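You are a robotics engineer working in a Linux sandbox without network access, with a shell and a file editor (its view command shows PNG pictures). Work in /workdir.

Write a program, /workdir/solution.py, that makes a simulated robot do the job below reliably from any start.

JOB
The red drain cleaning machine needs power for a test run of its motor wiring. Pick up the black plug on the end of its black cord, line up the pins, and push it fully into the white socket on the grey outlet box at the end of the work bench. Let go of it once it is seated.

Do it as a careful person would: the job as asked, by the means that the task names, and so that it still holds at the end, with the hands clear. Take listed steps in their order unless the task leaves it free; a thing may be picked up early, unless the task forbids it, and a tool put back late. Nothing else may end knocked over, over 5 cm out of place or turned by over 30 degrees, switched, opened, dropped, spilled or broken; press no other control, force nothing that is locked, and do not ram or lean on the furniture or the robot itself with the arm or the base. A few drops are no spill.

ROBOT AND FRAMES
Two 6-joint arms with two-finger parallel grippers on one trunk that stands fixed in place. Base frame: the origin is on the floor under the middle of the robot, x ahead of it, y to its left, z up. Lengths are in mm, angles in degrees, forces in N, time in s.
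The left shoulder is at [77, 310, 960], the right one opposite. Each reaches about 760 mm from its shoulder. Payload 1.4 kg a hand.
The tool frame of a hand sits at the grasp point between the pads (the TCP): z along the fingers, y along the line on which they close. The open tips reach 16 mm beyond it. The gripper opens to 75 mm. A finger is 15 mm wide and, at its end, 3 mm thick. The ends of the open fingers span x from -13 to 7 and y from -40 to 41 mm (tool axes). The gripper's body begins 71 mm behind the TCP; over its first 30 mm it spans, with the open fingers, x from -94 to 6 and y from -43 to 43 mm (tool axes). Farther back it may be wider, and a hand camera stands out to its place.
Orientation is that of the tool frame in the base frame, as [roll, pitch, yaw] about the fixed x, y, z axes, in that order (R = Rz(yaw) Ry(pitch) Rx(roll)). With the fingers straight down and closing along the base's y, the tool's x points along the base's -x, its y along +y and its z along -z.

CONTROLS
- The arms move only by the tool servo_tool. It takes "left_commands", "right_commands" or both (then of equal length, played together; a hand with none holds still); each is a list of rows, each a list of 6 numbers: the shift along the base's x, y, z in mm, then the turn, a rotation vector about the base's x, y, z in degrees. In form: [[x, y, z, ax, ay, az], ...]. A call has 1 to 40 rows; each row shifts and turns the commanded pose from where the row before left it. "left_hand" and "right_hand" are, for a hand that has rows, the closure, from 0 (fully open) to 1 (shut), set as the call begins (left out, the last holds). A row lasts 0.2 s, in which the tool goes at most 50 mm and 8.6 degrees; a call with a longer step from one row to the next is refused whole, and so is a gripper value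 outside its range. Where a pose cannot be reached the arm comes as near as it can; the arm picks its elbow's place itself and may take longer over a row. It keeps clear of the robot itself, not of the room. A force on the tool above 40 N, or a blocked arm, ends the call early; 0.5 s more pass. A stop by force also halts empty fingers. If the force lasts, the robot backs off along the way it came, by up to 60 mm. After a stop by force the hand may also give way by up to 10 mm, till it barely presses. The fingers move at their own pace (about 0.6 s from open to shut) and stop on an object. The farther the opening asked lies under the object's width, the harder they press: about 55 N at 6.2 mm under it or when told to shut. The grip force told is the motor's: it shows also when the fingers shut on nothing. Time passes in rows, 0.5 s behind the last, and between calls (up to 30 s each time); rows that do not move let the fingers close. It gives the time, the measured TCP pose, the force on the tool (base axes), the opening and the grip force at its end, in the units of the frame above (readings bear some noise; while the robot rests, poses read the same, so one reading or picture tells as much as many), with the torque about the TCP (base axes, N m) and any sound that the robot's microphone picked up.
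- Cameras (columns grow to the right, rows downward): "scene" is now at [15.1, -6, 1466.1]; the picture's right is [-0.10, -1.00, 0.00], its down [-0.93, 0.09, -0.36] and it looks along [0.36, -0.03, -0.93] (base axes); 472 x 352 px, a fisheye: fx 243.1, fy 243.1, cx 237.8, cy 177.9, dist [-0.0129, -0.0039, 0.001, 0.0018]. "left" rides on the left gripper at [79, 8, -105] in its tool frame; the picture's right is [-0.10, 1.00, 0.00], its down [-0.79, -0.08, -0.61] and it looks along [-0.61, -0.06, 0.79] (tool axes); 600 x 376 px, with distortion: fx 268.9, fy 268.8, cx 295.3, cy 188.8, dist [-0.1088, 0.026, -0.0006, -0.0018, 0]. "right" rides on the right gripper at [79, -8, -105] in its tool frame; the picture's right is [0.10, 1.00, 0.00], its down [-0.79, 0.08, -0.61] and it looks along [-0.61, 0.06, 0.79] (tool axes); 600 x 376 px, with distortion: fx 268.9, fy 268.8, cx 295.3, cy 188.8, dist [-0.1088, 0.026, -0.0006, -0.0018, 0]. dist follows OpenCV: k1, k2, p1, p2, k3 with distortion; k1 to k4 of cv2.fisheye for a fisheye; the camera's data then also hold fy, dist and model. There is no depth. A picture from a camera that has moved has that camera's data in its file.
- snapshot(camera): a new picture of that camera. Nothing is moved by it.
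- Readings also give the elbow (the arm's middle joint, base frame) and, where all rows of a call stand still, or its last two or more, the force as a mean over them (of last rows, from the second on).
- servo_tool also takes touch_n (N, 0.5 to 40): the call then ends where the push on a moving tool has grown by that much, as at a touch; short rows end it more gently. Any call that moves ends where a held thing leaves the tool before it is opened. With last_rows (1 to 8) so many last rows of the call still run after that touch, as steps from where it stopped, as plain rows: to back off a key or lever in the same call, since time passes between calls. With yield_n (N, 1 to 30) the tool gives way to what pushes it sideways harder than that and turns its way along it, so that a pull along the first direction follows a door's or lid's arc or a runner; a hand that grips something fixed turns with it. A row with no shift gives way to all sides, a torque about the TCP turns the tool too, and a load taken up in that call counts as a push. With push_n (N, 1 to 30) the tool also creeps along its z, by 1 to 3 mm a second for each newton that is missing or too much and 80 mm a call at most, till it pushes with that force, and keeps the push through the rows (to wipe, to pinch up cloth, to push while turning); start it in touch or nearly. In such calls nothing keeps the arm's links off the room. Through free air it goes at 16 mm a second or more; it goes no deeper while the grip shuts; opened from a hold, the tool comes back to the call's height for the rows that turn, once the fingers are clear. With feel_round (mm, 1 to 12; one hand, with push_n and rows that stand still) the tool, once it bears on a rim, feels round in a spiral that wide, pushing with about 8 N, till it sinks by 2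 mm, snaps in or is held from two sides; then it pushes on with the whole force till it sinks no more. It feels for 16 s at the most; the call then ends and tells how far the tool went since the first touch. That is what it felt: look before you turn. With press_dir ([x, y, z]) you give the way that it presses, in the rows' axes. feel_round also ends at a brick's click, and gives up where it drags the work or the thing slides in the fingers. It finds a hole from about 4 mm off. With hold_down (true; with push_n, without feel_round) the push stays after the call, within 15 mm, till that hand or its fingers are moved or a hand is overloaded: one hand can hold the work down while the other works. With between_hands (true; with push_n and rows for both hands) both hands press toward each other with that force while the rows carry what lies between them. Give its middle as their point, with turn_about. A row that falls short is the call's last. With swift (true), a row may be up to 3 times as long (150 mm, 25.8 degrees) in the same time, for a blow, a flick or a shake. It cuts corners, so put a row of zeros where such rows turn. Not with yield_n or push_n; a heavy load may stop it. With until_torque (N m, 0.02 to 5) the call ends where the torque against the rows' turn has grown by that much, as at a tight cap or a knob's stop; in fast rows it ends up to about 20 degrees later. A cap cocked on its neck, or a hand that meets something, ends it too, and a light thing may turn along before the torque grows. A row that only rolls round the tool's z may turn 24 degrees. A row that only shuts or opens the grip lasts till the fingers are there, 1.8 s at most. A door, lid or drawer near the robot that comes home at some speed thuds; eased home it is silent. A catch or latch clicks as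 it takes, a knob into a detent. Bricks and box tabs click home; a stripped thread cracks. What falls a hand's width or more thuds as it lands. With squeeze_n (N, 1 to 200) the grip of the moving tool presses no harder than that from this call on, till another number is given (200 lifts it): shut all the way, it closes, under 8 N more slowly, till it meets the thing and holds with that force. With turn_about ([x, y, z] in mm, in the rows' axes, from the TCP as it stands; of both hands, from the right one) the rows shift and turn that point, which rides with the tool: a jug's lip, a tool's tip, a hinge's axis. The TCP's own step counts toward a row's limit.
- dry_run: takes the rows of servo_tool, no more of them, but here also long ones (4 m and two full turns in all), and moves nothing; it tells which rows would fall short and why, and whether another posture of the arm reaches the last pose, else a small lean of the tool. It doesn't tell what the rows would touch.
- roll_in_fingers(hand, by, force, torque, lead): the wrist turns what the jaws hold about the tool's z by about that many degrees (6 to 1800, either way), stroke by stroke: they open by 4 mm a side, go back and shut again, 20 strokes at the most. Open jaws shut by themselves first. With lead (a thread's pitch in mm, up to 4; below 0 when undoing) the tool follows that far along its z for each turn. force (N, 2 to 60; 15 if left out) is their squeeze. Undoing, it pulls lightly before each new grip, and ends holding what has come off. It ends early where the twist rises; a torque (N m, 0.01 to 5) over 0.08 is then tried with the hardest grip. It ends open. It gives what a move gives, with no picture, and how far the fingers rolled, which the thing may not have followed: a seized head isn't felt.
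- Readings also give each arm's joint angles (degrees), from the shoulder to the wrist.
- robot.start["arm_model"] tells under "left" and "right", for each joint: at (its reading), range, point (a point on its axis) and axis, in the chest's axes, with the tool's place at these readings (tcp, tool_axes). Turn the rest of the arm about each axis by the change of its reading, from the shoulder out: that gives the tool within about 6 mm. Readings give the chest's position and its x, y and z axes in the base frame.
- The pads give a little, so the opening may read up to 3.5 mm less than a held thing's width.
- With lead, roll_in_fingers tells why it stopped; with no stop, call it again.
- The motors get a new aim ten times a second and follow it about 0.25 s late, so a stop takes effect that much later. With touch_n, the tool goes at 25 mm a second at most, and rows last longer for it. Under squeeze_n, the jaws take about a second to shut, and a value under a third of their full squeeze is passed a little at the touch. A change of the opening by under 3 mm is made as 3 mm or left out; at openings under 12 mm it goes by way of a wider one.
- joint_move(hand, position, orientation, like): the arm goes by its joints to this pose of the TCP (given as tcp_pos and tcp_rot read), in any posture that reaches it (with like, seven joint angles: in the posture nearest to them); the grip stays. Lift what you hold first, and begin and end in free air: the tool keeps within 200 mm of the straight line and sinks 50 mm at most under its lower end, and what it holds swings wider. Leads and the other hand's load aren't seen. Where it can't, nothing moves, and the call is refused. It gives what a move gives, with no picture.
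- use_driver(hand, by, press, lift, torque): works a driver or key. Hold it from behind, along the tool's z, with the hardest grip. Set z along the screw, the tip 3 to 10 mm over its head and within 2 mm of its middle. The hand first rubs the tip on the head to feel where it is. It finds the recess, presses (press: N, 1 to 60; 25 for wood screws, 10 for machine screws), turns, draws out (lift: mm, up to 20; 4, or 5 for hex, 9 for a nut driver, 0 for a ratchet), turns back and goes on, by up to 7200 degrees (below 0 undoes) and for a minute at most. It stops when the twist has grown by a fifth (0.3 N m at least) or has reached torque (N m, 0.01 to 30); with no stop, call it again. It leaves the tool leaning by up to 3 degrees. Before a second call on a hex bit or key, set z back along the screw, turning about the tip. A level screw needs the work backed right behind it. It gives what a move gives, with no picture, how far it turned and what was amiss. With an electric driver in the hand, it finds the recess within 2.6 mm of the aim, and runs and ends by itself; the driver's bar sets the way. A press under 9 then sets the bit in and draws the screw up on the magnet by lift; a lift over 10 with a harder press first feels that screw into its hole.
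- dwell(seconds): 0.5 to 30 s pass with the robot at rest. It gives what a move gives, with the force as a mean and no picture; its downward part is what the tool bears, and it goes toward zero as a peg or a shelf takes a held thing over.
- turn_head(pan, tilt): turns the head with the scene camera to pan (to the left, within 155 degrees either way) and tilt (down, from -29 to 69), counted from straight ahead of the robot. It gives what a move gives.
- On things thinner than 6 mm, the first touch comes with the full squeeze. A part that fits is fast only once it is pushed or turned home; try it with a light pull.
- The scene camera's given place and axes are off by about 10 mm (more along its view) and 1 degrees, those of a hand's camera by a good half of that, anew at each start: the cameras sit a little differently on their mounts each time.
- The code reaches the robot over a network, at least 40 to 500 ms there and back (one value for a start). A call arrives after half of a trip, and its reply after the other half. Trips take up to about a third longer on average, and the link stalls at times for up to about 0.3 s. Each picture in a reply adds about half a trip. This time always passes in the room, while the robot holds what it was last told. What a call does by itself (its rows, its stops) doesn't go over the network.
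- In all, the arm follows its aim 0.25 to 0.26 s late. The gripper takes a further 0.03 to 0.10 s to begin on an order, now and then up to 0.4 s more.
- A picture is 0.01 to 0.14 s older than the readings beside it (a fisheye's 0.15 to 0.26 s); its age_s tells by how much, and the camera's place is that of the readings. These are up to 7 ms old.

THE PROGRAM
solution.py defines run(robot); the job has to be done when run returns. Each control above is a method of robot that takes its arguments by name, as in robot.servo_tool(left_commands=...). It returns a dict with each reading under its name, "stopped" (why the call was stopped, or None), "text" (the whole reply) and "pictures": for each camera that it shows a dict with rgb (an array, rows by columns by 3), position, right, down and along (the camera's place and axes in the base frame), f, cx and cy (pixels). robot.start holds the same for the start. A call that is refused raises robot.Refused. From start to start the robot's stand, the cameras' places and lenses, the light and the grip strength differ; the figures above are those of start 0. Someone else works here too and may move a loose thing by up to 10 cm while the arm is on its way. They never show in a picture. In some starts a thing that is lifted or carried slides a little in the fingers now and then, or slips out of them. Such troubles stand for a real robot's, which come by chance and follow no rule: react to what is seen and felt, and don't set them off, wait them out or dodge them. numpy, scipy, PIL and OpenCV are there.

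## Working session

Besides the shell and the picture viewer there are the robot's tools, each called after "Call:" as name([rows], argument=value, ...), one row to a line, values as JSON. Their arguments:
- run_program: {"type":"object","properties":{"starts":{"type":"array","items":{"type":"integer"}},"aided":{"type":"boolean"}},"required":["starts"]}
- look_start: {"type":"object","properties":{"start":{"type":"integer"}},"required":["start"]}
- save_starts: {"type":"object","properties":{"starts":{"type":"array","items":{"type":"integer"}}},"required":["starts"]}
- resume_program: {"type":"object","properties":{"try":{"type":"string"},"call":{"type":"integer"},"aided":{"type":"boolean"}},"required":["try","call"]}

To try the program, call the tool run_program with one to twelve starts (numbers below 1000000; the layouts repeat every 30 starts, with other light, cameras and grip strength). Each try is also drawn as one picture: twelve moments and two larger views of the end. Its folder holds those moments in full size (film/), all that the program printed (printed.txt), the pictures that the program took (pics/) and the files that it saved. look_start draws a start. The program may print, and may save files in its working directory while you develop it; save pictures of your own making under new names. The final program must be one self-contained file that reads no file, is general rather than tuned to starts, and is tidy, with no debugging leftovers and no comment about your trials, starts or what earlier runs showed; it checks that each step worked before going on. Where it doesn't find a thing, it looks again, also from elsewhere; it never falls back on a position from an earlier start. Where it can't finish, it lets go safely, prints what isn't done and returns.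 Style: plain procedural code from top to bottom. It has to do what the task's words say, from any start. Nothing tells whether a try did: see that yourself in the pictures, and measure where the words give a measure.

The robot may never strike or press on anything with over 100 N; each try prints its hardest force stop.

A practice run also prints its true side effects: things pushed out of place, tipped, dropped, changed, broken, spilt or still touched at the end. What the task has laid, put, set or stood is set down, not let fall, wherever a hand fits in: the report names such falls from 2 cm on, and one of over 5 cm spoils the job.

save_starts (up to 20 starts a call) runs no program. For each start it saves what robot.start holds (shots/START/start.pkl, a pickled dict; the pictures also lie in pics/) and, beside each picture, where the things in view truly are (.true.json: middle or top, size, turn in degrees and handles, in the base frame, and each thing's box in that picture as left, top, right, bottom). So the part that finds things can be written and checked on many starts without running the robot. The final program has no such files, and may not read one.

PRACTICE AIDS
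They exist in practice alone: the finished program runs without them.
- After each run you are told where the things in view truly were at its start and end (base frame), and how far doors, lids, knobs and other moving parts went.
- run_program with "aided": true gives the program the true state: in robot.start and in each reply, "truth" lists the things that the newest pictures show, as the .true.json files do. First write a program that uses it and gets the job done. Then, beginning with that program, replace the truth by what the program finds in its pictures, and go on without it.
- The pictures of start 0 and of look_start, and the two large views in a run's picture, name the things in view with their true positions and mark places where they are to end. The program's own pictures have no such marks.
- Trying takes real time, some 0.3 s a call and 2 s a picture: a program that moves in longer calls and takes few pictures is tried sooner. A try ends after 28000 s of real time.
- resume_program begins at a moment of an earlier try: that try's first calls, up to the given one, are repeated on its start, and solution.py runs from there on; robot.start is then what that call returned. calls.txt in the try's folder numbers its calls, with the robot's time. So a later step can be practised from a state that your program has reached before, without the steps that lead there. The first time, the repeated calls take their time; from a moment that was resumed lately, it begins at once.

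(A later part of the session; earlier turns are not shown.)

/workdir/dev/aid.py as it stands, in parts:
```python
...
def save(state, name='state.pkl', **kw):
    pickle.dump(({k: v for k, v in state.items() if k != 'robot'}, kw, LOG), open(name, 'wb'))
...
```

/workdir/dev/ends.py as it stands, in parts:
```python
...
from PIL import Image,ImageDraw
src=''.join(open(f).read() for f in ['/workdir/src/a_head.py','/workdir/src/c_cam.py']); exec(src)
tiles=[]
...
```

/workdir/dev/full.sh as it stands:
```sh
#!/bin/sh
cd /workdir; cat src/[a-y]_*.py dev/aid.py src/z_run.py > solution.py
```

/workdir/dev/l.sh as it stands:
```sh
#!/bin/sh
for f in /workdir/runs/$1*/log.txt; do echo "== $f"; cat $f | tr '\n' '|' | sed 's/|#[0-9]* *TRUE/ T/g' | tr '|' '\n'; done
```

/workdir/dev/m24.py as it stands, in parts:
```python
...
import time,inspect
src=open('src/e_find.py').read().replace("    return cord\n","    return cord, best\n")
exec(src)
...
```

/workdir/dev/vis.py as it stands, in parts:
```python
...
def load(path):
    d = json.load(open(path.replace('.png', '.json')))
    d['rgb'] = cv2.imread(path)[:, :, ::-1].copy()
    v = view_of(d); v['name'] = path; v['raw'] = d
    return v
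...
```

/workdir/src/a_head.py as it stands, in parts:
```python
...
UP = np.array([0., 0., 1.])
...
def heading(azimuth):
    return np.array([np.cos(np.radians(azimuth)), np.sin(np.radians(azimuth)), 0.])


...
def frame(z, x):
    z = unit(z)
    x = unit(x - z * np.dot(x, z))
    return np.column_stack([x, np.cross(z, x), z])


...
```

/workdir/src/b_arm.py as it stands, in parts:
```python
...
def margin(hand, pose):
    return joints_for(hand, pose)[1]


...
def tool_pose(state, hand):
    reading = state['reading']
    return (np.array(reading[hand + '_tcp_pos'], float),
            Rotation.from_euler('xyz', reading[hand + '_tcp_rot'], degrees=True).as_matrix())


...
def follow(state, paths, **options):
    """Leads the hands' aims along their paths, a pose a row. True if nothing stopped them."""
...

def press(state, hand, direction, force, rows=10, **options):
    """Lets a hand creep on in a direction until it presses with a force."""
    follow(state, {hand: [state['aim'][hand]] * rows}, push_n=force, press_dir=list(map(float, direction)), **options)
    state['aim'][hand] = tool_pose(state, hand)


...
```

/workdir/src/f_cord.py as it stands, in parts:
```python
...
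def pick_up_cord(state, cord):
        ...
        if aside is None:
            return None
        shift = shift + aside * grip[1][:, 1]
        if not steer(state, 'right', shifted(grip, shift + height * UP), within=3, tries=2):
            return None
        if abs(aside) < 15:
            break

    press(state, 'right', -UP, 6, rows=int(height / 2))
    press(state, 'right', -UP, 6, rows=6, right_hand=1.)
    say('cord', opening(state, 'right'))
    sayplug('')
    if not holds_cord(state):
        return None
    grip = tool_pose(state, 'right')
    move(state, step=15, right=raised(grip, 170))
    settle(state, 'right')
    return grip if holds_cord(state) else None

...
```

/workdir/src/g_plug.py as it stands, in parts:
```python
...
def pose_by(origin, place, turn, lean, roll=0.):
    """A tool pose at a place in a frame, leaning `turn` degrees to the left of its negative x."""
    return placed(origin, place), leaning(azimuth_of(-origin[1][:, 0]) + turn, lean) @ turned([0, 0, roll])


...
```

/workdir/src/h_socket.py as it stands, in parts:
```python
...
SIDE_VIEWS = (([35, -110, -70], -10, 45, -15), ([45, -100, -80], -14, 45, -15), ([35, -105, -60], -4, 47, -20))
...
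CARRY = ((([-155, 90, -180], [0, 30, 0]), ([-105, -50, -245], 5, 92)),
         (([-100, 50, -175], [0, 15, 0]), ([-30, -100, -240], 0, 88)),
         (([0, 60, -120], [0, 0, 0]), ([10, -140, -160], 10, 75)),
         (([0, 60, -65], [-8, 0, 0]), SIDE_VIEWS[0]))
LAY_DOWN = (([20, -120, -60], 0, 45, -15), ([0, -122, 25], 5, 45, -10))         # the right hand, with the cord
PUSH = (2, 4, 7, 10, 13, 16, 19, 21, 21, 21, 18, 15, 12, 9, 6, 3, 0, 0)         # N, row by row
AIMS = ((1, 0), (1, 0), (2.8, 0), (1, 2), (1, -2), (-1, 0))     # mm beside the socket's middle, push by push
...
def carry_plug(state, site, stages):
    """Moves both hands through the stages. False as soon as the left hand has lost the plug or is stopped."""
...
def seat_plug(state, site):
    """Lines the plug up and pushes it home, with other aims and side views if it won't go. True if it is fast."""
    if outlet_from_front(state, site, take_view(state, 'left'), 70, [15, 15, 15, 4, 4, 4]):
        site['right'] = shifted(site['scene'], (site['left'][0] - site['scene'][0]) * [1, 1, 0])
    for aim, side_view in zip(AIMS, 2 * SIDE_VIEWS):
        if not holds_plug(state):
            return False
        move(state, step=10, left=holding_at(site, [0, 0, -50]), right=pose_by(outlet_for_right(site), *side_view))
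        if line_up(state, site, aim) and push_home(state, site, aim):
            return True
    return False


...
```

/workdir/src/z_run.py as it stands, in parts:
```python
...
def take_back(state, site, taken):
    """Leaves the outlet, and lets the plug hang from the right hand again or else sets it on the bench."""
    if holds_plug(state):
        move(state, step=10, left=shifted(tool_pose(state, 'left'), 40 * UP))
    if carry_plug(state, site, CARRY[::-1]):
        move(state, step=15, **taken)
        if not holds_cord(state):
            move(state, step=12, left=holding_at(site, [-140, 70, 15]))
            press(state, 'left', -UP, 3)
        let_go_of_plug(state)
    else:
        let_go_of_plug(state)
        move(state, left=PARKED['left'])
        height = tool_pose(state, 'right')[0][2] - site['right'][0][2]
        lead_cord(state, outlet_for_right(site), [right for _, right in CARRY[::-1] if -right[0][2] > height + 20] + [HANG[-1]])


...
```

View /workdir/pics/ends.png

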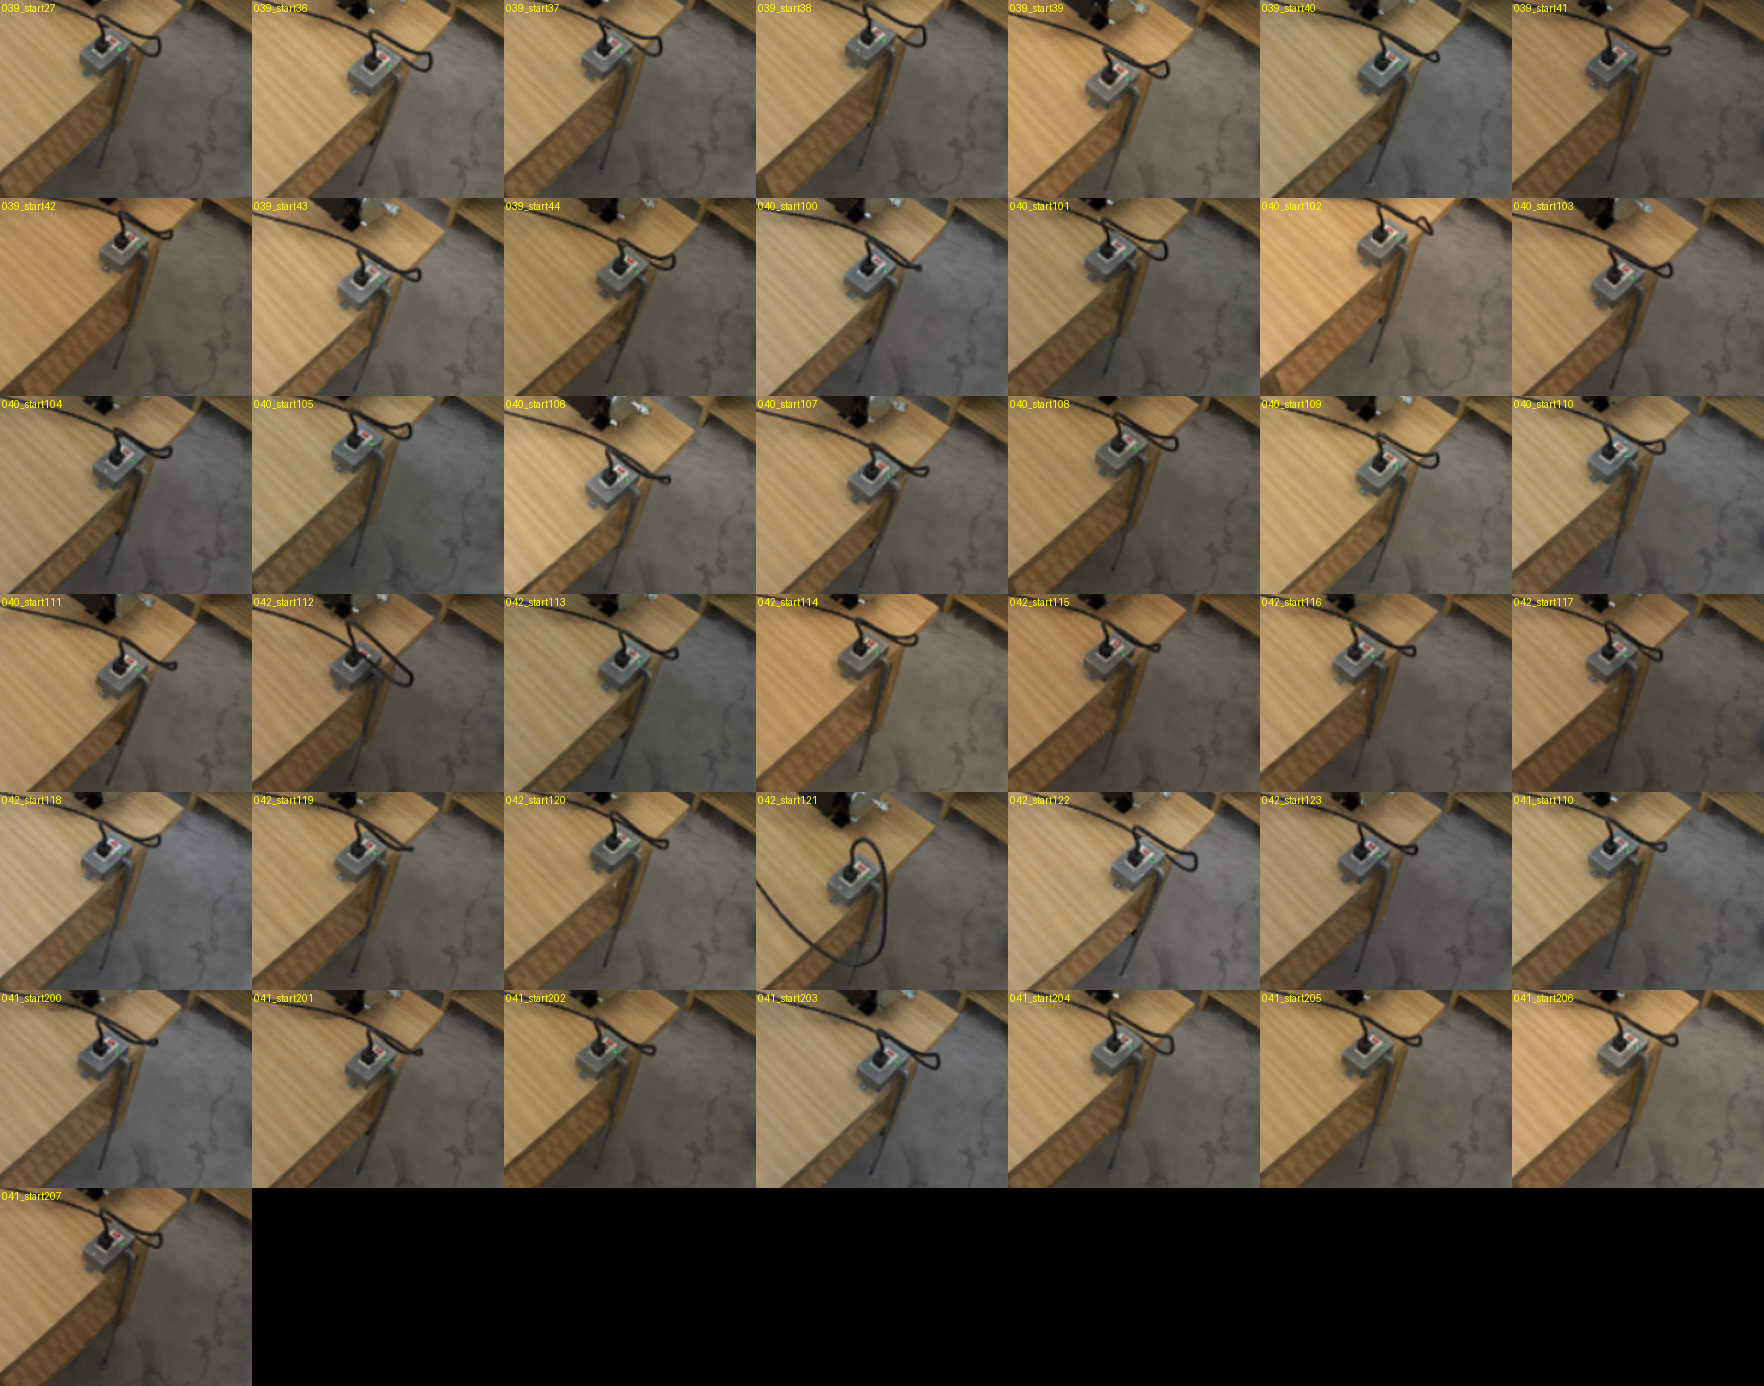

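View /workdir/runs/042_start121/film.png

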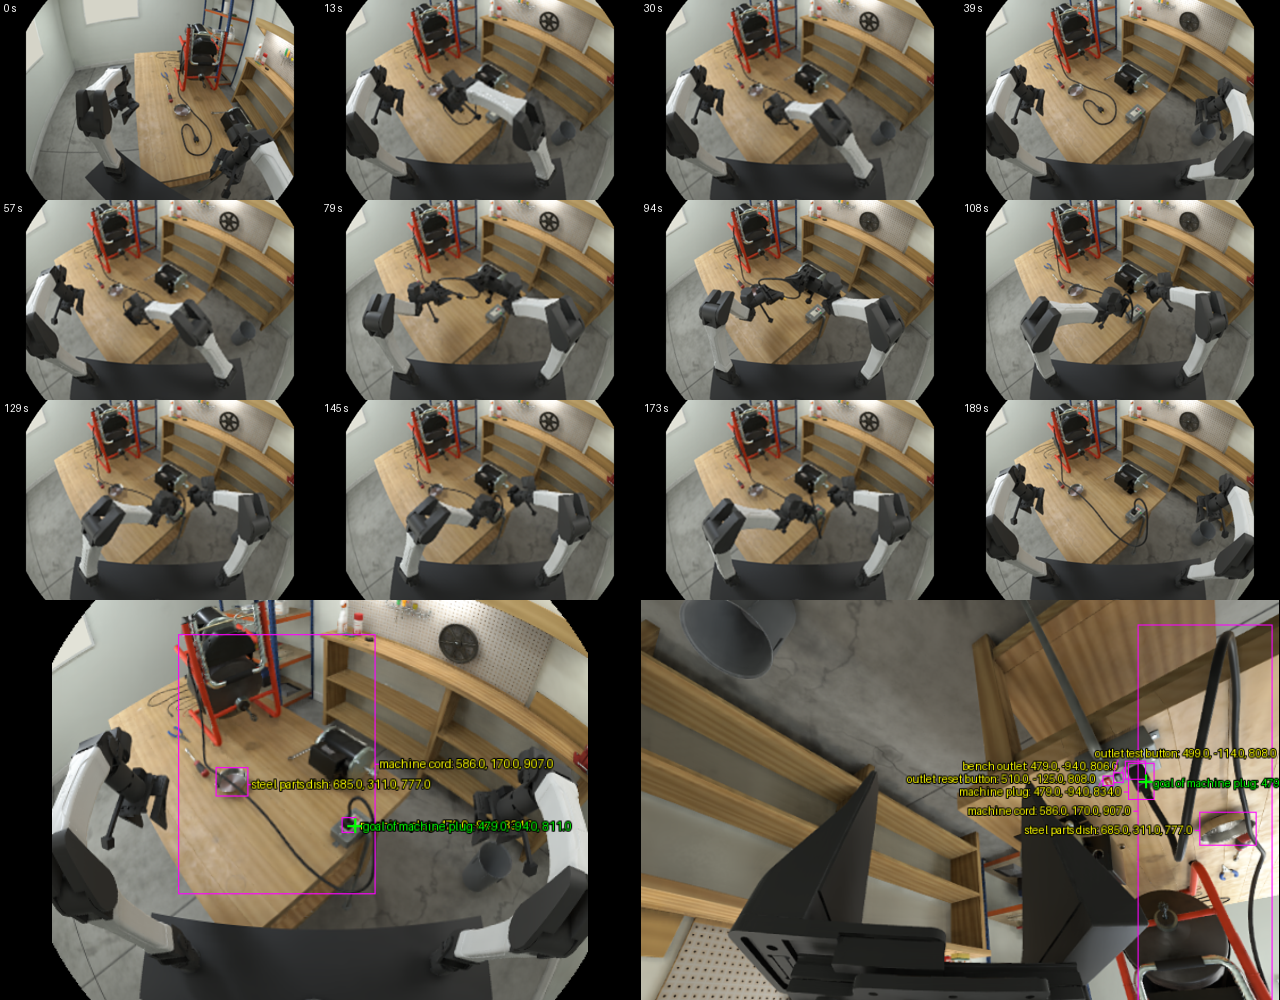

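```bash
cd /workdir; sh dev/l.sh 042_start121 | grep -v "dish\|box" | cut -c1-150 | tail -n +14; ls runs/042_start121/pics | grep png | tr '\n' ' '; python3 - <<'E'
import pickle,numpy as np
st,kw,LOG=pickle.load(open('/workdir/runs/042_start121/state.pkl','rb'))
for i,(n,k,r) in enumerate(LOG[:33]):
    if n=='servo_tool' and i>8: print(i+1,r['right_tcp_pos'],r['right_wrist_force'],r['right_opening'],len(k.get('right_commands',[])),k.get('push_n'),[l for l in r['text'].split('\n') if 'went' in l or 'crept' in l][:1])
E
```

```text
#61 held 0.75 [-1.4,-4.1,-0.1] [-0.5,1.1,2.6] -7.57
#65 held 0.77 [-1.6,-4.2,-0.2] [-0.0,1.1,2.2] -7.60
#66   side 0.76 [-1.2,2.2,-45.8] [2.1,-0.2,0.8] -> [-1.4,11.2,-45.3] [1.4,-0.2,0.8] T  [-2.1,12.0,-45.0] -131.00 2
#70 held 0.78 [-1.9,-3.8,-0.1] [0.9,1.0,1.7] -7.34
#71   side 0.75 [1.0,3.9,-48.6] [3.1,0.0,0.2] -> [0.9,1.9,-49.2] [0.2,0.0,0.2] T  [0.0,1.4,-49.0] -132.00 1
#75 held 0.78 [-2.0,-4.2,0.0] [-1.2,0.6,1.7] -7.57
#76   side 0.66 [4.1,4.9,-38.1] [1.4,-0.2,1.5] -> [4.3,-1.8,-38.7] [1.0,-0.2,1.5] T  [3.5,-2.1,-38.0] -133.00 0
#79 held 0.78 [-1.7,-4.5,-0.1] [-1.0,0.6,1.6] -7.71
#80   side 0.66 [0.7,7.1,-34.3] [1.0,0.0,1.4] -> [0.8,0.7,-35.7] [0.7,-0.0,1.4] T  [0.0,0.0,-35.0] -133.00 1
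#84   side 0.79 [0.4,-1.4,-8.9] [0.2,-0.2,0.9] -> [0.4,-3.8,-10.9] [0.2,-0.2,0.9] T  [-2.8,-1.4,-9.0] -133.00 2
#88   side 0.74 [2.5,-1.0,-8.3] [0.6,0.1,1.6] -> [2.5,-0.4,-8.0] [0.6,0.1,1.6] T  [-0.7,0.7,-6.0] -133.00 1
#92   side 0.76 [0.3,-0.2,-6.8] [-0.1,-0.0,1.2] -> [0.3,0.5,-6.7] [-0.1,-0.0,1.2] T  [-2.1,0.7,-5.0] -133.00 2
#94 down pos [-260.3,-409.6,-848.2] rot [3.0,1.0,-0.1] F [0.4,3.0,-4.1]   T  [-0.7,-0.7,-2.0] -133.00 2
#95 pushed pos [-260.6,-409.6,-846.9] rot [2.7,0.7,-0.2] F [0.6,1.1,-3.0]  ['heard: snap'] T  [0.0,0.0,0.0] -134.00 1
#96 pulled pos [-260.9,-410.0,-848.4] rot [3.0,0.5,-0.2] F [0.1,5.0,-0.9]   T  [0.0,0.0,0.0] -134.00 1
#103 sits 0.72 [0.2,-0.2,0.6] 0.66
#109 sits 0.70 [0.1,-0.2,-0.3] 0.81 T end [0.0,0.0,0.0] -134.00 0
000_left.png 000_right.png 000_scene.png 002_left.png 003_right.png 007_scene.png 012_right.png 016_right.png 027_scene.png 032_right.png 037_right.png 047_left.png 050_left.png 052_left.png 056_left.png 063_scene.png 064_left.png 072_scene.png 073_left.png 078_left.png 082_left.png 083_right.png 088_left.png 089_right.png 094_left.png 095_right.png 099_left.png 100_right.png 104_right.png 109_right.png 113_right.png 124_left.png 127_left.png 131_left.png 134_left.png 136_scene.png 11 [430.1, 130.6, 796.4] [3.9, 6.0, -1.3] 45.1 4 None []
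12 [433.7, 133.2, 803.6] [7.4, 8.5, -2.1] 45.1 2 None []
14 [439.8, 128.2, 803.9] [-0.2, -0.5, -1.5] 45.1 2 None []
15 [444.5, 133.6, 787.5] [0.7, 0.6, 1.6] 45.1 12 6 []
16 [445.6, 135.3, 787.0] [-1.6, -2.1, 7.6] 0.0 6 6 []
17 [445.7, 135.7, 788.7] [2.5, 1.2, 0.1] 35.1 5 None []
18 [427.3, 106.4, 866.1] [3.4, 3.7, -1.1] 35.1 9 None []
19 [297.1, -403.9, 997.1] [-2.6, 1.2, -2.5] 75.1 17 None []
22 [423.5, 116.2, 917.2] [1.5, 2.2, 0.3] 45.1 16 None []
23 [436.0, 138.8, 814.0] [-7.4, -9.2, 0.4] 45.1 4 None []
24 [440.4, 146.8, 840.6] [4.3, 3.7, -1.0] 45.1 3 None []
26 [432.2, 127.4, 791.9] [-0.2, 0.2, 1.4] 45.1 6 None []
27 [432.8, 123.7, 798.7] [1.1, 3.5, -2.2] 45.1 3 None []
28 [434.6, 127.4, 805.2] [0.1, 0.2, -2.4] 45.1 2 None []
30 [439.2, 133.1, 788.8] [1.0, -0.2, 1.4] 45.1 12 6 []
31 [440.6, 135.4, 783.8] [-3.2, -4.1, 8.8] 7.8 6 6 []
32 [417.7, 103.8, 911.1] [-0.3, 0.5, -3.3] 7.8 13 None []
33 [502.9, 67.6, 1039.0] [3.0, 1.8, -1.6] 7.6 12 None []
```

```bash
cd /workdir; cat > dev/m32.py <<'E'
import pickle,numpy as np,glob,sys,re
np.set_printoptions(suppress=True,linewidth=200,precision=1)
for d in sorted(sum([glob.glob('/workdir/runs/%s*'%p) for p in sys.argv[1:]],[])):
    st,kw,LOG=pickle.load(open(d+'/state.pkl','rb'))
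    L=open(d+'/log.txt').read()
    dz=[float(x) for x in re.findall(r'bench plug \S+ \S+ 0\.[6-9]\d \[\S+,\S+,(\S+)\]',L)]
    hang=re.findall(r'hanging \S+ (\S+) (\S+)',L)
    j=0
    for i,(n,k,r) in enumerate(LOG):
        if n=='servo_tool' and k.get('push_n') and k.get('right_hand')==1.:
            p=LOG[i-1][2]; q=[x[2] for x in LOG[:i-1] if x[0]=='servo_tool'][-1]
            z=[x['right_tcp_pos'][2]-dz[min(j,len(dz)-1)] for x in (q,p,r)]; j+=1
            from scipy.spatial.transform import Rotation as Ro
            R=Ro.from_euler('xyz',r['right_tcp_rot'],degrees=True).as_matrix()
            print(d[-12:],np.array(z),'F',p['right_wrist_force'][2],r['right_wrist_force'][2],'o',r['right_opening'],'roll %.1f lean %.0f'%(np.degrees(np.arcsin(R[2,1])),np.degrees(np.arccos(-R[2,2]))),*hang[0])
E
python3 dev/m32.py 039 042
```

```text
/039_start27 [798.9 776.8 775.9] F 5.6 9.1 o 7.8 roll -0.3 lean 46 [-91.6,-30.5,37.6] [-4.5,35.1,19.0]
/039_start36 [799.8 781.3 780.5] F 6.9 8.8 o 8.1 roll 0.6 lean 37 [-82.0,-36.2,53.0] [-8.7,31.6,20.0]
/039_start37 [799.9 782.7 781.2] F 2.3 6.5 o 7.8 roll -0.3 lean 47 [-96.1,-28.9,95.3] [-5.7,38.2,10.0]
/039_start38 [797.6 781.2 779.8] F 6.2 8.4 o 7.8 roll 0.5 lean 46 [-89.5,-17.8,46.1] [-1.7,40.3,12.6]
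/039_start39 [800.3 781.9 780.3] F 3.2 8.9 o 8.1 roll -0.3 lean 39 [-91.2,-28.1,99.3] [-3.3,49.4,7.6]
/039_start40 [800.8 781.7 779.1] F 2.0 8.3 o 7.5 roll -0.7 lean 39 [-79.7,-6.7,56.7] [1.9,47.2,11.0]
/039_start41 [799.5 783.  781.7] F 6.8 9.2 o 7.8 roll 0.4 lean 41 [-93.8,-25.8,68.7] [-2.2,47.3,10.7]
/039_start42 [808.  776.4 774.6] F 3.6 8.9 o 8.1 roll 0.4 lean 37 [-94.8,-43.9,59.0] [-6.3,41.2,19.7]
/039_start43 [801.1 782.5 781.3] F 6.4 8.4 o 8.1 roll -0.1 lean 38 [-92.1,-35.7,46.7] [-0.5,35.7,14.0]
/039_start44 [799.  782.3 781.1] F 6.4 9.0 o 8.1 roll 0.4 lean 37 [-101.6,-48.3,73.0] [-3.9,38.7,14.9]
042_start112 [800.7 778.3 777.9] F 5.3 8.6 o 8.3 roll -0.4 lean 37 [-84.1,-27.9,52.9] [-7.2,39.8,17.9]
042_start113 [801.7 777.8 776.8] F 3.7 8.3 o 7.7 roll 0.5 lean 38 [-90.6,-31.8,51.8] [-2.4,39.8,12.7]
042_start114 [800.6 781.7 780.8] F 6.0 8.6 o 8.0 roll 1.1 lean 37 [-96.9,-31.8,72.2] [-5.1,46.3,13.1]
042_start115 [799.5 776.  775. ] F 4.9 9.0 o 7.7 roll -0.4 lean 41 [-95.6,-39.2,82.4] [-5.6,39.5,14.3]
042_start116 [799.6 782.  780.6] F 4.2 7.6 o 7.8 roll 0.1 lean 42 [-78.6,-15.1,50.3] [1.4,38.0,9.6]
042_start117 [801.7 778.  777.2] F 4.3 7.7 o 8.1 roll -0.4 lean 42 [-85.1,-30.8,36.7] [-5.1,32.2,22.1]
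042_start118 [798.4 783.3 782.2] F 7.3 8.3 o 7.8 roll -0.0 lean 37 [-96.8,-30.6,74.1] [-2.0,42.3,9.9]
042_start119 [777.9 774.  773.3] F 6.6 9.1 o 7.8 roll -0.9 lean 35 [-97.6,-47.4,76.5] [-8.2,42.4,16.6]
042_start120 [799.4 776.3 775.7] F 5.8 8.8 o 8.0 roll 0.2 lean 41 [-98.5,-46.6,73.5] [-5.0,42.5,14.4]
042_start121 [800.2 783.8 783.3] F 1.6 7.6 o 0.0 roll -0.2 lean 39 [-34.6,-36.0,147.6] [-0.8,67.5,4.9]
042_start121 [800.7 784.3 779.3] F 1.4 8.8 o 7.8 roll -0.3 lean 39 [-34.6,-36.0,147.6] [-0.8,67.5,4.9]
042_start122 [799.9 783.1 781.4] F 7.6 8.5 o 7.8 roll 0.6 lean 38 [-88.3,-22.1,40.3] [-2.8,35.8,11.3]
042_start123 [799.8 779.3 778.3] F 5.9 8.2 o 8.1 roll 0.3 lean 37 [-86.9,-28.2,67.5] [-9.1,38.1,15.1]
```

```bash
cd /workdir; python3 - <<'E'
from PIL import Image
d='runs/042_start121/pics/'
W=Image.new('RGB',(1800,752))
for i,f in enumerate(['016_right','037_right','047_left','063_scene','072_scene','073_left']):
    im=Image.open(d+f+'.png')
    if 'scene' in f: im=im.crop((110,70,370,233)).resize((600,376),Image.LANCZOS)
    W.paste(im,((i%3)*600,(i//3)*376))
W.save('pics/t121.png')
E
```

```text
(no output)
```

View /workdir/pics/t121.png

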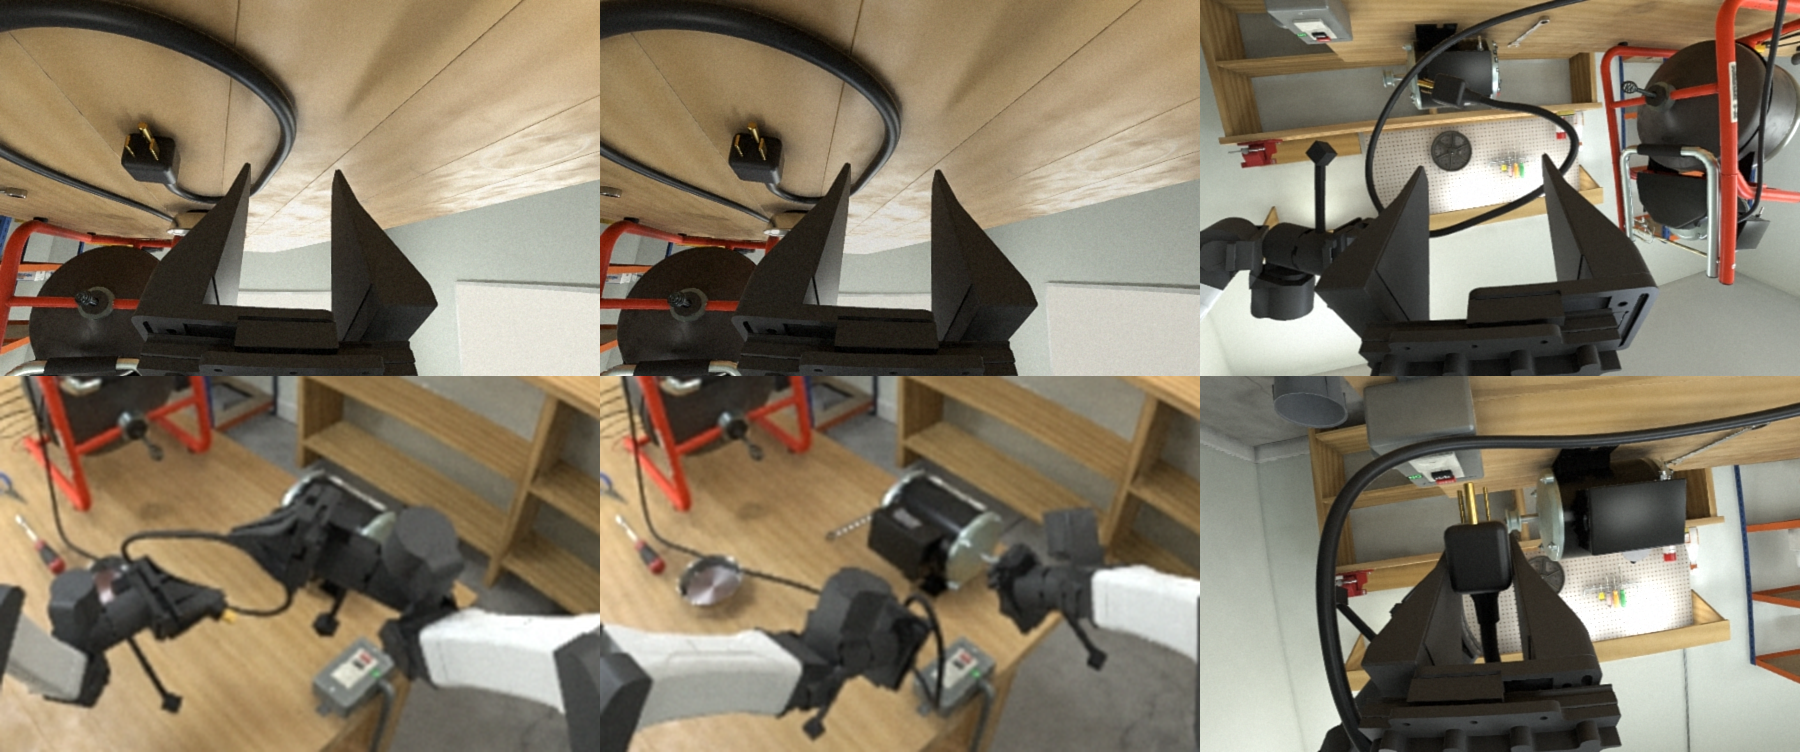

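```bash
cd /workdir; python3 - <<'E'
def sub(f,a,b):
    s=open(f).read(); assert s.count(a)==1,(f,a,s.count(a)); open(f,'w').write(s.replace(a,b))
h='src/h_socket.py'
sub(h,"""         (([0, 60, -65], [-8, 0, 0]), SIDE_VIEWS[0]))
""","""         (([0, 60, -65], [-8, 0, 0]), ([10, -140, -155], 10, 75)))
BEHIND_BOX = (([0, 10, -55], [0, 0, 0]), ([25, -145, -65], -4, 47, -12))
""")
sub(h,"""    for aim, side_view in zip(AIMS, 2 * SIDE_VIEWS):
""","""    carry_plug(state, site, [BEHIND_BOX])
    for aim, side_view in zip(AIMS, 2 * SIDE_VIEWS):
""")
b='src/b_arm.py'
sub(b,'''def press(state, hand, direction, force, rows=10, **options):
    """Lets a hand creep on in a direction until it presses with a force."""
    follow(state, {hand: [state['aim'][hand]] * rows}, push_n=force, press_dir=list(map(float, direction)), **options)
    state['aim'][hand] = tool_pose(state, hand)
''','''def press_down(state, hand, force, rows, **options):
    """Lets a hand creep down for some rows, pressing with a force. How far it sank."""
    height = tool_pose(state, hand)[0][2]
    follow(state, {hand: [state['aim'][hand]] * rows}, push_n=force, press_dir=[0, 0, -1], **options)
    state['aim'][hand] = tool_pose(state, hand)
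    return height - state['aim'][hand][0][2]


def touch_down(state, hand, force):
    """Lowers a hand till it sinks no more. False if it met nothing."""
    return any(press_down(state, hand, force, rows) < 2 for rows in (13, 6, 8, 8, 8, 8, 8))
''')
f='src/f_cord.py'
sub(f,"""    press(state, 'right', -UP, 6, rows=int(height / 2))
    press(state, 'right', -UP, 6, rows=6, right_hand=1.)
""","""    if not touch_down(state, 'right', 6):
        return None
    press_down(state, 'right', 6, 6, right_hand=1.)
""")
sub('src/z_run.py',"press(state, 'left', -UP, 3)","touch_down(state, 'left', 3)")
src=''.join(open('src/'+n).read() for n in ('a_head.py','b_arm.py','c_cam.py','d_shapes.py','e_find.py','f_cord.py','g_plug.py','h_socket.py'))
exec(src)
for xy in ((585,-129),(479,-94),(514,-129),(549,-94)):
    o=(np.array([*xy,807.]),frame(-UP,heading(225)))
    print(xy,[round(margin('right',pose_by(o,*r))) for r in [c[1] for c in CARRY]+[BEHIND_BOX[1],SIDE_VIEWS[0]]])
E
sh dev/full.sh
```

```text
(585, -129) [30, 43, 24, 25, 17, 33]
(479, -94) [46, 49, 33, 33, 62, 67]
(514, -129) [48, 44, 29, 29, 52, 66]
(549, -94) [43, 48, 33, 33, 35, 50]
```

Call:
run_program(starts=[112,121,36,27,42,124,125,126,127,128], aided=true)

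```text
start 112: the program ran to its end; ended at 146 s after 81 calls; force stops 0; side effects: none; picture: runs/043_start112/film.png
truly, at the start (base frame, mm): machine plug middle [605.0, 117.0, 772.0], turned 135.0 degrees; bench outlet middle [549.0, -94.0, 806.0], turned -135.0 degrees; outlet test button middle [569.0, -114.0, 808.0], slid to -0.0 (shut 0.0, open 2.0); outlet reset button middle [581.0, -125.0, 808.0], slid to -0.0 (shut 0.0, open 2.0)
truly, at the end (base frame, mm): machine plug middle [549.0, -94.0, 834.0], turned -135.0 degrees; bench outlet middle [549.0, -94.0, 806.0], turned -135.0 degrees
truly, parts that move: outlet test button slides from 0 (shut) to 2 (open) mm: -0 at the start, -0 to -0 on the way, -0 at the end; outlet reset button slides from 0 (shut) to 2 (open) mm: -0 at the start, -0 to -0 on the way, -0 at the end; new motor pulley turns from 0 (shut) to 360 (open) degrees: 0 at the start, 0 to 0 on the way, 0 at the end; new motor hose barb turns from 0 (shut) to 3 (open) degrees: -0 at the start, -0 to -0 on the way, -0 at the end; new motor direction switch turns from -24 (shut) to 24 (open) degrees: -0 at the start, -0 to -0 on the way, -0 at the end; new motor reset button slides from 0 (shut) to 3 (open) mm: -0 at the start, -0 to -0 on the way, -0 at the end; new motor cord locknut turns from 0 (shut) to 3 (open) degrees: 0 at the start, 0 to 0 on the way, 0 at the end
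The plug is seated in the socket.

start 121: the program ran to its end; ended at 132 s after 76 calls; force stops 0; side effects: none; picture: runs/043_start121/film.png
truly, at the start (base frame, mm): machine plug middle [535.0, 117.0, 772.0], turned 135.0 degrees; bench outlet middle [479.0, -94.0, 806.0], turned -135.0 degrees; outlet test button middle [499.0, -114.0, 808.0], slid to -0.0 (shut 0.0, open 2.0); outlet reset button middle [510.0, -125.0, 808.0], slid to -0.0 (shut 0.0, open 2.0)
truly, at the end (base frame, mm): machine plug middle [479.0, -94.0, 834.0], turned -134.0 degrees; bench outlet middle [479.0, -94.0, 806.0], turned -135.0 degrees; outlet reset button middle [510.0, -125.0, 808.0], slid to -0.0 (shut 0.0, open 2.0); outlet test button middle [499.0, -114.0, 808.0], slid to -0.0 (shut 0.0, open 2.0); steel parts dish middle [686.0, 311.0, 777.0], turned -135.0 degrees
truly, parts that move: outlet test button slides from 0 (shut) to 2 (open) mm: -0 at the start, -0 to -0 on the way, -0 at the end; outlet reset button slides from 0 (shut) to 2 (open) mm: -0 at the start, -0 to -0 on the way, -0 at the end; new motor pulley turns from 0 (shut) to 360 (open) degrees: 0 at the start, 0 to 0 on the way, 0 at the end; new motor reset button slides from 0 (shut) to 3 (open) mm: -0 at the start, -0 to -0 on the way, -0 at the end; new motor hose barb turns from 0 (shut) to 3 (open) degrees: -0 at the start, -0 to -0 on the way, -0 at the end; new motor direction switch turns from -24 (shut) to 24 (open) degrees: -0 at the start, -0 to -0 on the way, -0 at the end; new motor cord locknut turns from 0 (shut) to 3 (open) degrees: 0 at the start, 0 to 0 on the way, 0 at the end
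The plug is seated in the socket.

start 36: the program ran to its end; ended at 126 s after 84 calls; force stops 0; side effects: none; picture: runs/043_start36/film.png
truly, at the start (base frame, mm): machine plug middle [570.0, 82.0, 772.0], turned 135.0 degrees; bench outlet middle [514.0, -129.0, 806.0], turned -135.0 degrees; outlet test button middle [534.0, -149.0, 808.0], slid to -0.0 (shut 0.0, open 2.0); outlet reset button middle [545.0, -160.0, 808.0], slid to -0.0 (shut 0.0, open 2.0)
truly, at the end (base frame, mm): machine plug middle [514.0, -129.0, 834.0], turned -135.0 degrees; bench outlet middle [514.0, -129.0, 806.0], turned -135.0 degrees; outlet reset button middle [545.0, -160.0, 808.0], slid to -0.0 (shut 0.0, open 2.0); outlet test button middle [534.0, -149.0, 808.0], slid to -0.0 (shut 0.0, open 2.0)
truly, parts that move: outlet test button slides from 0 (shut) to 2 (open) mm: -0 at the start, -0 to -0 on the way, -0 at the end; outlet reset button slides from 0 (shut) to 2 (open) mm: -0 at the start, -0 to -0 on the way, -0 at the end; new motor direction switch turns from -24 (shut) to 24 (open) degrees: -0 at the start, -0 to -0 on the way, -0 at the end; new motor pulley turns from 0 (shut) to 360 (open) degrees: 0 at the start, 0 to 0 on the way, 0 at the end; new motor hose barb turns from 0 (shut) to 3 (open) degrees: -0 at the start, -0 to -0 on the way, -0 at the end; new motor reset button slides from 0 (shut) to 3 (open) mm: -0 at the start, -0 to -0 on the way, -0 at the end; new motor cord locknut turns from 0 (shut) to 3 (open) degrees: 0 at the start, 0 to 0 on the way, 0 at the end
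The plug is seated in the socket.

start 27: the program ran to its end; ended at 136 s after 80 calls; force stops 0; side effects: none; picture: runs/043_start27/film.png
truly, at the start (base frame, mm): machine plug middle [605.0, 118.0, 772.0], turned 135.0 degrees; bench outlet middle [549.0, -94.0, 806.0], turned -135.0 degrees; outlet test button middle [569.0, -114.0, 808.0], slid to -0.0 (shut 0.0, open 2.0); outlet reset button middle [581.0, -125.0, 808.0], slid to -0.0 (shut 0.0, open 2.0)
truly, at the end (base frame, mm): machine plug middle [549.0, -94.0, 834.0], turned -135.0 degrees; bench outlet middle [549.0, -94.0, 806.0], turned -135.0 degrees
truly, parts that move: outlet test button slides from 0 (shut) to 2 (open) mm: -0 at the start, -0 to -0 on the way, -0 at the end; outlet reset button slides from 0 (shut) to 2 (open) mm: -0 at the start, -0 to -0 on the way, -0 at the end; new motor pulley turns from 0 (shut) to 360 (open) degrees: 0 at the start, 0 to 0 on the way, 0 at the end; new motor hose barb turns from 0 (shut) to 3 (open) degrees: -0 at the start, -0 to -0 on the way, -0 at the end; new motor reset button slides from 0 (shut) to 3 (open) mm: -0 at the start, -0 to -0 on the way, -0 at the end; new motor direction switch turns from -24 (shut) to 24 (open) degrees: -0 at the start, -0 to -0 on the way, -0 at the end; new motor cord locknut turns from 0 (shut) to 3 (open) degrees: 0 at the start, 0 to 0 on the way, 0 at the end
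The plug is seated in the socket.

start 42: the program ran to its end; ended at 163 s after 108 calls; force stops 0; side effects: none; picture: runs/043_start42/film.png
truly, at the start (base frame, mm): machine plug middle [641.0, 82.0, 772.0], turned 135.0 degrees; bench outlet middle [585.0, -129.0, 806.0], turned -135.0 degrees; outlet test button middle [605.0, -149.0, 808.0], slid to -0.0 (shut 0.0, open 2.0); outlet reset button middle [616.0, -160.0, 808.0], slid to -0.0 (shut 0.0, open 2.0)
truly, at the end (base frame, mm): machine plug middle [585.0, -129.0, 834.0], turned -136.0 degrees; bench outlet middle [585.0, -129.0, 806.0], turned -135.0 degrees; outlet test button middle [605.0, -149.0, 808.0], slid to -0.0 (shut 0.0, open 2.0)
truly, parts that move: outlet test button slides from 0 (shut) to 2 (open) mm: -0 at the start, -0 to -0 on the way, -0 at the end; outlet reset button slides from 0 (shut) to 2 (open) mm: -0 at the start, -0 to -0 on the way, -0 at the end; new motor pulley turns from 0 (shut) to 360 (open) degrees: 0 at the start, 0 to 0 on the way, 0 at the end; new motor hose barb turns from 0 (shut) to 3 (open) degrees: -0 at the start, -0 to -0 on the way, -0 at the end; new motor reset button slides from 0 (shut) to 3 (open) mm: -0 at the start, -0 to -0 on the way, -0 at the end; new motor direction switch turns from -24 (shut) to 24 (open) degrees: -0 at the start, -0 to -0 on the way, -0 at the end; new motor cord locknut turns from 0 (shut) to 3 (open) degrees: 0 at the start, 0 to 0 on the way, 0 at the end
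The plug is seated in the socket.

start 124: the program ran to its end; ended at 109 s after 80 calls; force stops 0; side effects: none; picture: runs/043_start124/film.png
truly, at the start (base frame, mm): machine plug middle [641.0, 82.0, 772.0], turned 135.0 degrees; bench outlet middle [585.0, -129.0, 806.0], turned -135.0 degrees; outlet test button middle [605.0, -149.0, 808.0], slid to -0.0 (shut 0.0, open 2.0); outlet reset button middle [616.0, -160.0, 808.0], slid to -0.0 (shut 0.0, open 2.0)
truly, at the end (base frame, mm): machine plug middle [585.0, -129.0, 834.0], turned -136.0 degrees; bench outlet middle [585.0, -129.0, 806.0], turned -135.0 degrees; outlet test button middle [605.0, -149.0, 808.0], slid to -0.0 (shut 0.0, open 2.0)
truly, parts that move: outlet test button slides from 0 (shut) to 2 (open) mm: -0 at the start, -0 to -0 on the way, -0 at the end; outlet reset button slides from 0 (shut) to 2 (open) mm: -0 at the start, -0 to -0 on the way, -0 at the end; new motor pulley turns from 0 (shut) to 360 (open) degrees: 0 at the start, 0 to 0 on the way, 0 at the end; new motor hose barb turns from 0 (shut) to 3 (open) degrees: -0 at the start, -0 to -0 on the way, -0 at the end; new motor reset button slides from 0 (shut) to 3 (open) mm: -0 at the start, -0 to -0 on the way, -0 at the end; new motor direction switch turns from -24 (shut) to 24 (open) degrees: -0 at the start, -0 to -0 on the way, -0 at the end; new motor cord locknut turns from 0 (shut) to 3 (open) degrees: 0 at the start, 0 to 0 on the way, 0 at the end
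The plug is seated in the socket.

start 125: the program ran to its end; ended at 107 s after 78 calls; force stops 0; side effects: none; picture: runs/043_start125/film.png
truly, at the start (base frame, mm): machine plug middle [535.0, 118.0, 772.0], turned 135.0 degrees; bench outlet middle [479.0, -94.0, 806.0], turned -135.0 degrees; outlet test button middle [499.0, -114.0, 808.0], slid to -0.0 (shut 0.0, open 2.0); outlet reset button middle [510.0, -125.0, 808.0], slid to -0.0 (shut 0.0, open 2.0)
truly, at the end (base frame, mm): machine plug middle [479.0, -94.0, 834.0], turned -134.0 degrees; bench outlet middle [479.0, -94.0, 806.0], turned -135.0 degrees; outlet reset button middle [510.0, -125.0, 808.0], slid to -0.0 (shut 0.0, open 2.0); outlet test button middle [499.0, -114.0, 808.0], slid to -0.0 (shut 0.0, open 2.0); steel parts dish middle [686.0, 311.0, 777.0], turned -135.0 degrees
truly, parts that move: outlet test button slides from 0 (shut) to 2 (open) mm: -0 at the start, -0 to -0 on the way, -0 at the end; outlet reset button slides from 0 (shut) to 2 (open) mm: -0 at the start, -0 to -0 on the way, -0 at the end; new motor pulley turns from 0 (shut) to 360 (open) degrees: 0 at the start, 0 to 0 on the way, 0 at the end; new motor hose barb turns from 0 (shut) to 3 (open) degrees: -0 at the start, -0 to -0 on the way, -0 at the end; new motor direction switch turns from -24 (shut) to 24 (open) degrees: -0 at the start, -0 to -0 on the way, -0 at the end; new motor reset button slides from 0 (shut) to 3 (open) mm: -0 at the start, -0 to -0 on the way, -0 at the end; new motor cord locknut turns from 0 (shut) to 3 (open) degrees: 0 at the start, 0 to 0 on the way, 0 at the end
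The plug is seated in the socket.

start 126: the program ran to its end; ended at 125 s after 81 calls; force stops 0; side effects: none; picture: runs/043_start126/film.png
truly, at the start (base frame, mm): machine plug middle [570.0, 82.0, 772.0], turned 135.0 degrees; bench outlet middle [514.0, -129.0, 806.0], turned -135.0 degrees; outlet test button middle [534.0, -149.0, 808.0], slid to -0.0 (shut 0.0, open 2.0); outlet reset button middle [545.0, -160.0, 808.0], slid to -0.0 (shut 0.0, open 2.0)
truly, at the end (base frame, mm): machine plug middle [514.0, -129.0, 834.0], turned -137.0 degrees; bench outlet middle [514.0, -129.0, 806.0], turned -135.0 degrees; outlet reset button middle [545.0, -160.0, 808.0], slid to -0.0 (shut 0.0, open 2.0); outlet test button middle [534.0, -149.0, 808.0], slid to -0.0 (shut 0.0, open 2.0)
truly, parts that move: outlet test button slides from 0 (shut) to 2 (open) mm: -0 at the start, -0 to -0 on the way, -0 at the end; outlet reset button slides from 0 (shut) to 2 (open) mm: -0 at the start, -0 to -0 on the way, -0 at the end; new motor pulley turns from 0 (shut) to 360 (open) degrees: 0 at the start, 0 to 0 on the way, 0 at the end; new motor hose barb turns from 0 (shut) to 3 (open) degrees: -0 at the start, -0 to -0 on the way, -0 at the end; new motor direction switch turns from -24 (shut) to 24 (open) degrees: -0 at the start, -0 to -0 on the way, -0 at the end; new motor reset button slides from 0 (shut) to 3 (open) mm: -0 at the start, -0 to -0 on the way, -0 at the end; new motor cord locknut turns from 0 (shut) to 3 (open) degrees: 0 at the start, 0 to 0 on the way, 0 at the end
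The plug is seated in the socket.

start 127: the program ran to its end; ended at 115 s after 79 calls; force stops 0; side effects: none; picture: runs/043_start127/film.png
truly, at the start (base frame, mm): machine plug middle [605.0, 118.0, 772.0], turned 135.0 degrees; bench outlet middle [549.0, -94.0, 806.0], turned -135.0 degrees; outlet test button middle [569.0, -114.0, 808.0], slid to -0.0 (shut 0.0, open 2.0); outlet reset button middle [581.0, -125.0, 808.0], slid to -0.0 (shut 0.0, open 2.0)
truly, at the end (base frame, mm): machine plug middle [549.0, -94.0, 834.0], turned -134.0 degrees; bench outlet middle [549.0, -94.0, 806.0], turned -135.0 degrees; outlet reset button middle [581.0, -125.0, 808.0], slid to -0.0 (shut 0.0, open 2.0); outlet test button middle [569.0, -114.0, 808.0], slid to -0.0 (shut 0.0, open 2.0)
truly, parts that move: outlet test button slides from 0 (shut) to 2 (open) mm: -0 at the start, -0 to -0 on the way, -0 at the end; outlet reset button slides from 0 (shut) to 2 (open) mm: -0 at the start, -0 to -0 on the way, -0 at the end; new motor pulley turns from 0 (shut) to 360 (open) degrees: 0 at the start, 0 to 0 on the way, 0 at the end; new motor hose barb turns from 0 (shut) to 3 (open) degrees: -0 at the start, -0 to -0 on the way, -0 at the end; new motor direction switch turns from -24 (shut) to 24 (open) degrees: -0 at the start, -0 to -0 on the way, -0 at the end; new motor cord locknut turns from 0 (shut) to 3 (open) degrees: 0 at the start, 0 to 0 on the way, 0 at the end
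The plug is seated in the socket.

start 128: the program ran to its end; ended at 138 s after 77 calls; force stops 0; side effects: none; picture: runs/043_start128/film.png
truly, at the start (base frame, mm): machine plug middle [641.0, 82.0, 772.0], turned 135.0 degrees; bench outlet middle [585.0, -129.0, 806.0], turned -135.0 degrees; outlet test button middle [605.0, -149.0, 808.0], slid to -0.0 (shut 0.0, open 2.0); outlet reset button middle [616.0, -160.0, 808.0], slid to -0.0 (shut 0.0, open 2.0)
truly, at the end (base frame, mm): machine plug middle [585.0, -129.0, 834.0], turned -136.0 degrees; bench outlet middle [585.0, -129.0, 806.0], turned -135.0 degrees
truly, parts that move: outlet test button slides from 0 (shut) to 2 (open) mm: -0 at the start, -0 to -0 on the way, -0 at the end; outlet reset button slides from 0 (shut) to 2 (open) mm: -0 at the start, -0 to -0 on the way, -0 at the end; new motor pulley turns from 0 (shut) to 360 (open) degrees: 0 at the start, 0 to 0 on the way, 0 at the end; new motor hose barb turns from 0 (shut) to 3 (open) degrees: -0 at the start, -0 to -0 on the way, -0 at the end; new motor reset button slides from 0 (shut) to 3 (open) mm: -0 at the start, -0 to -0 on the way, -0 at the end; new motor direction switch turns from -24 (shut) to 24 (open) degrees: -0 at the start, -0 to -0 on the way, -0 at the end; new motor cord locknut turns from 0 (shut) to 3 (open) degrees: 0 at the start, 0 to 0 on the way, 0 at the end
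The plug is seated in the socket.
```

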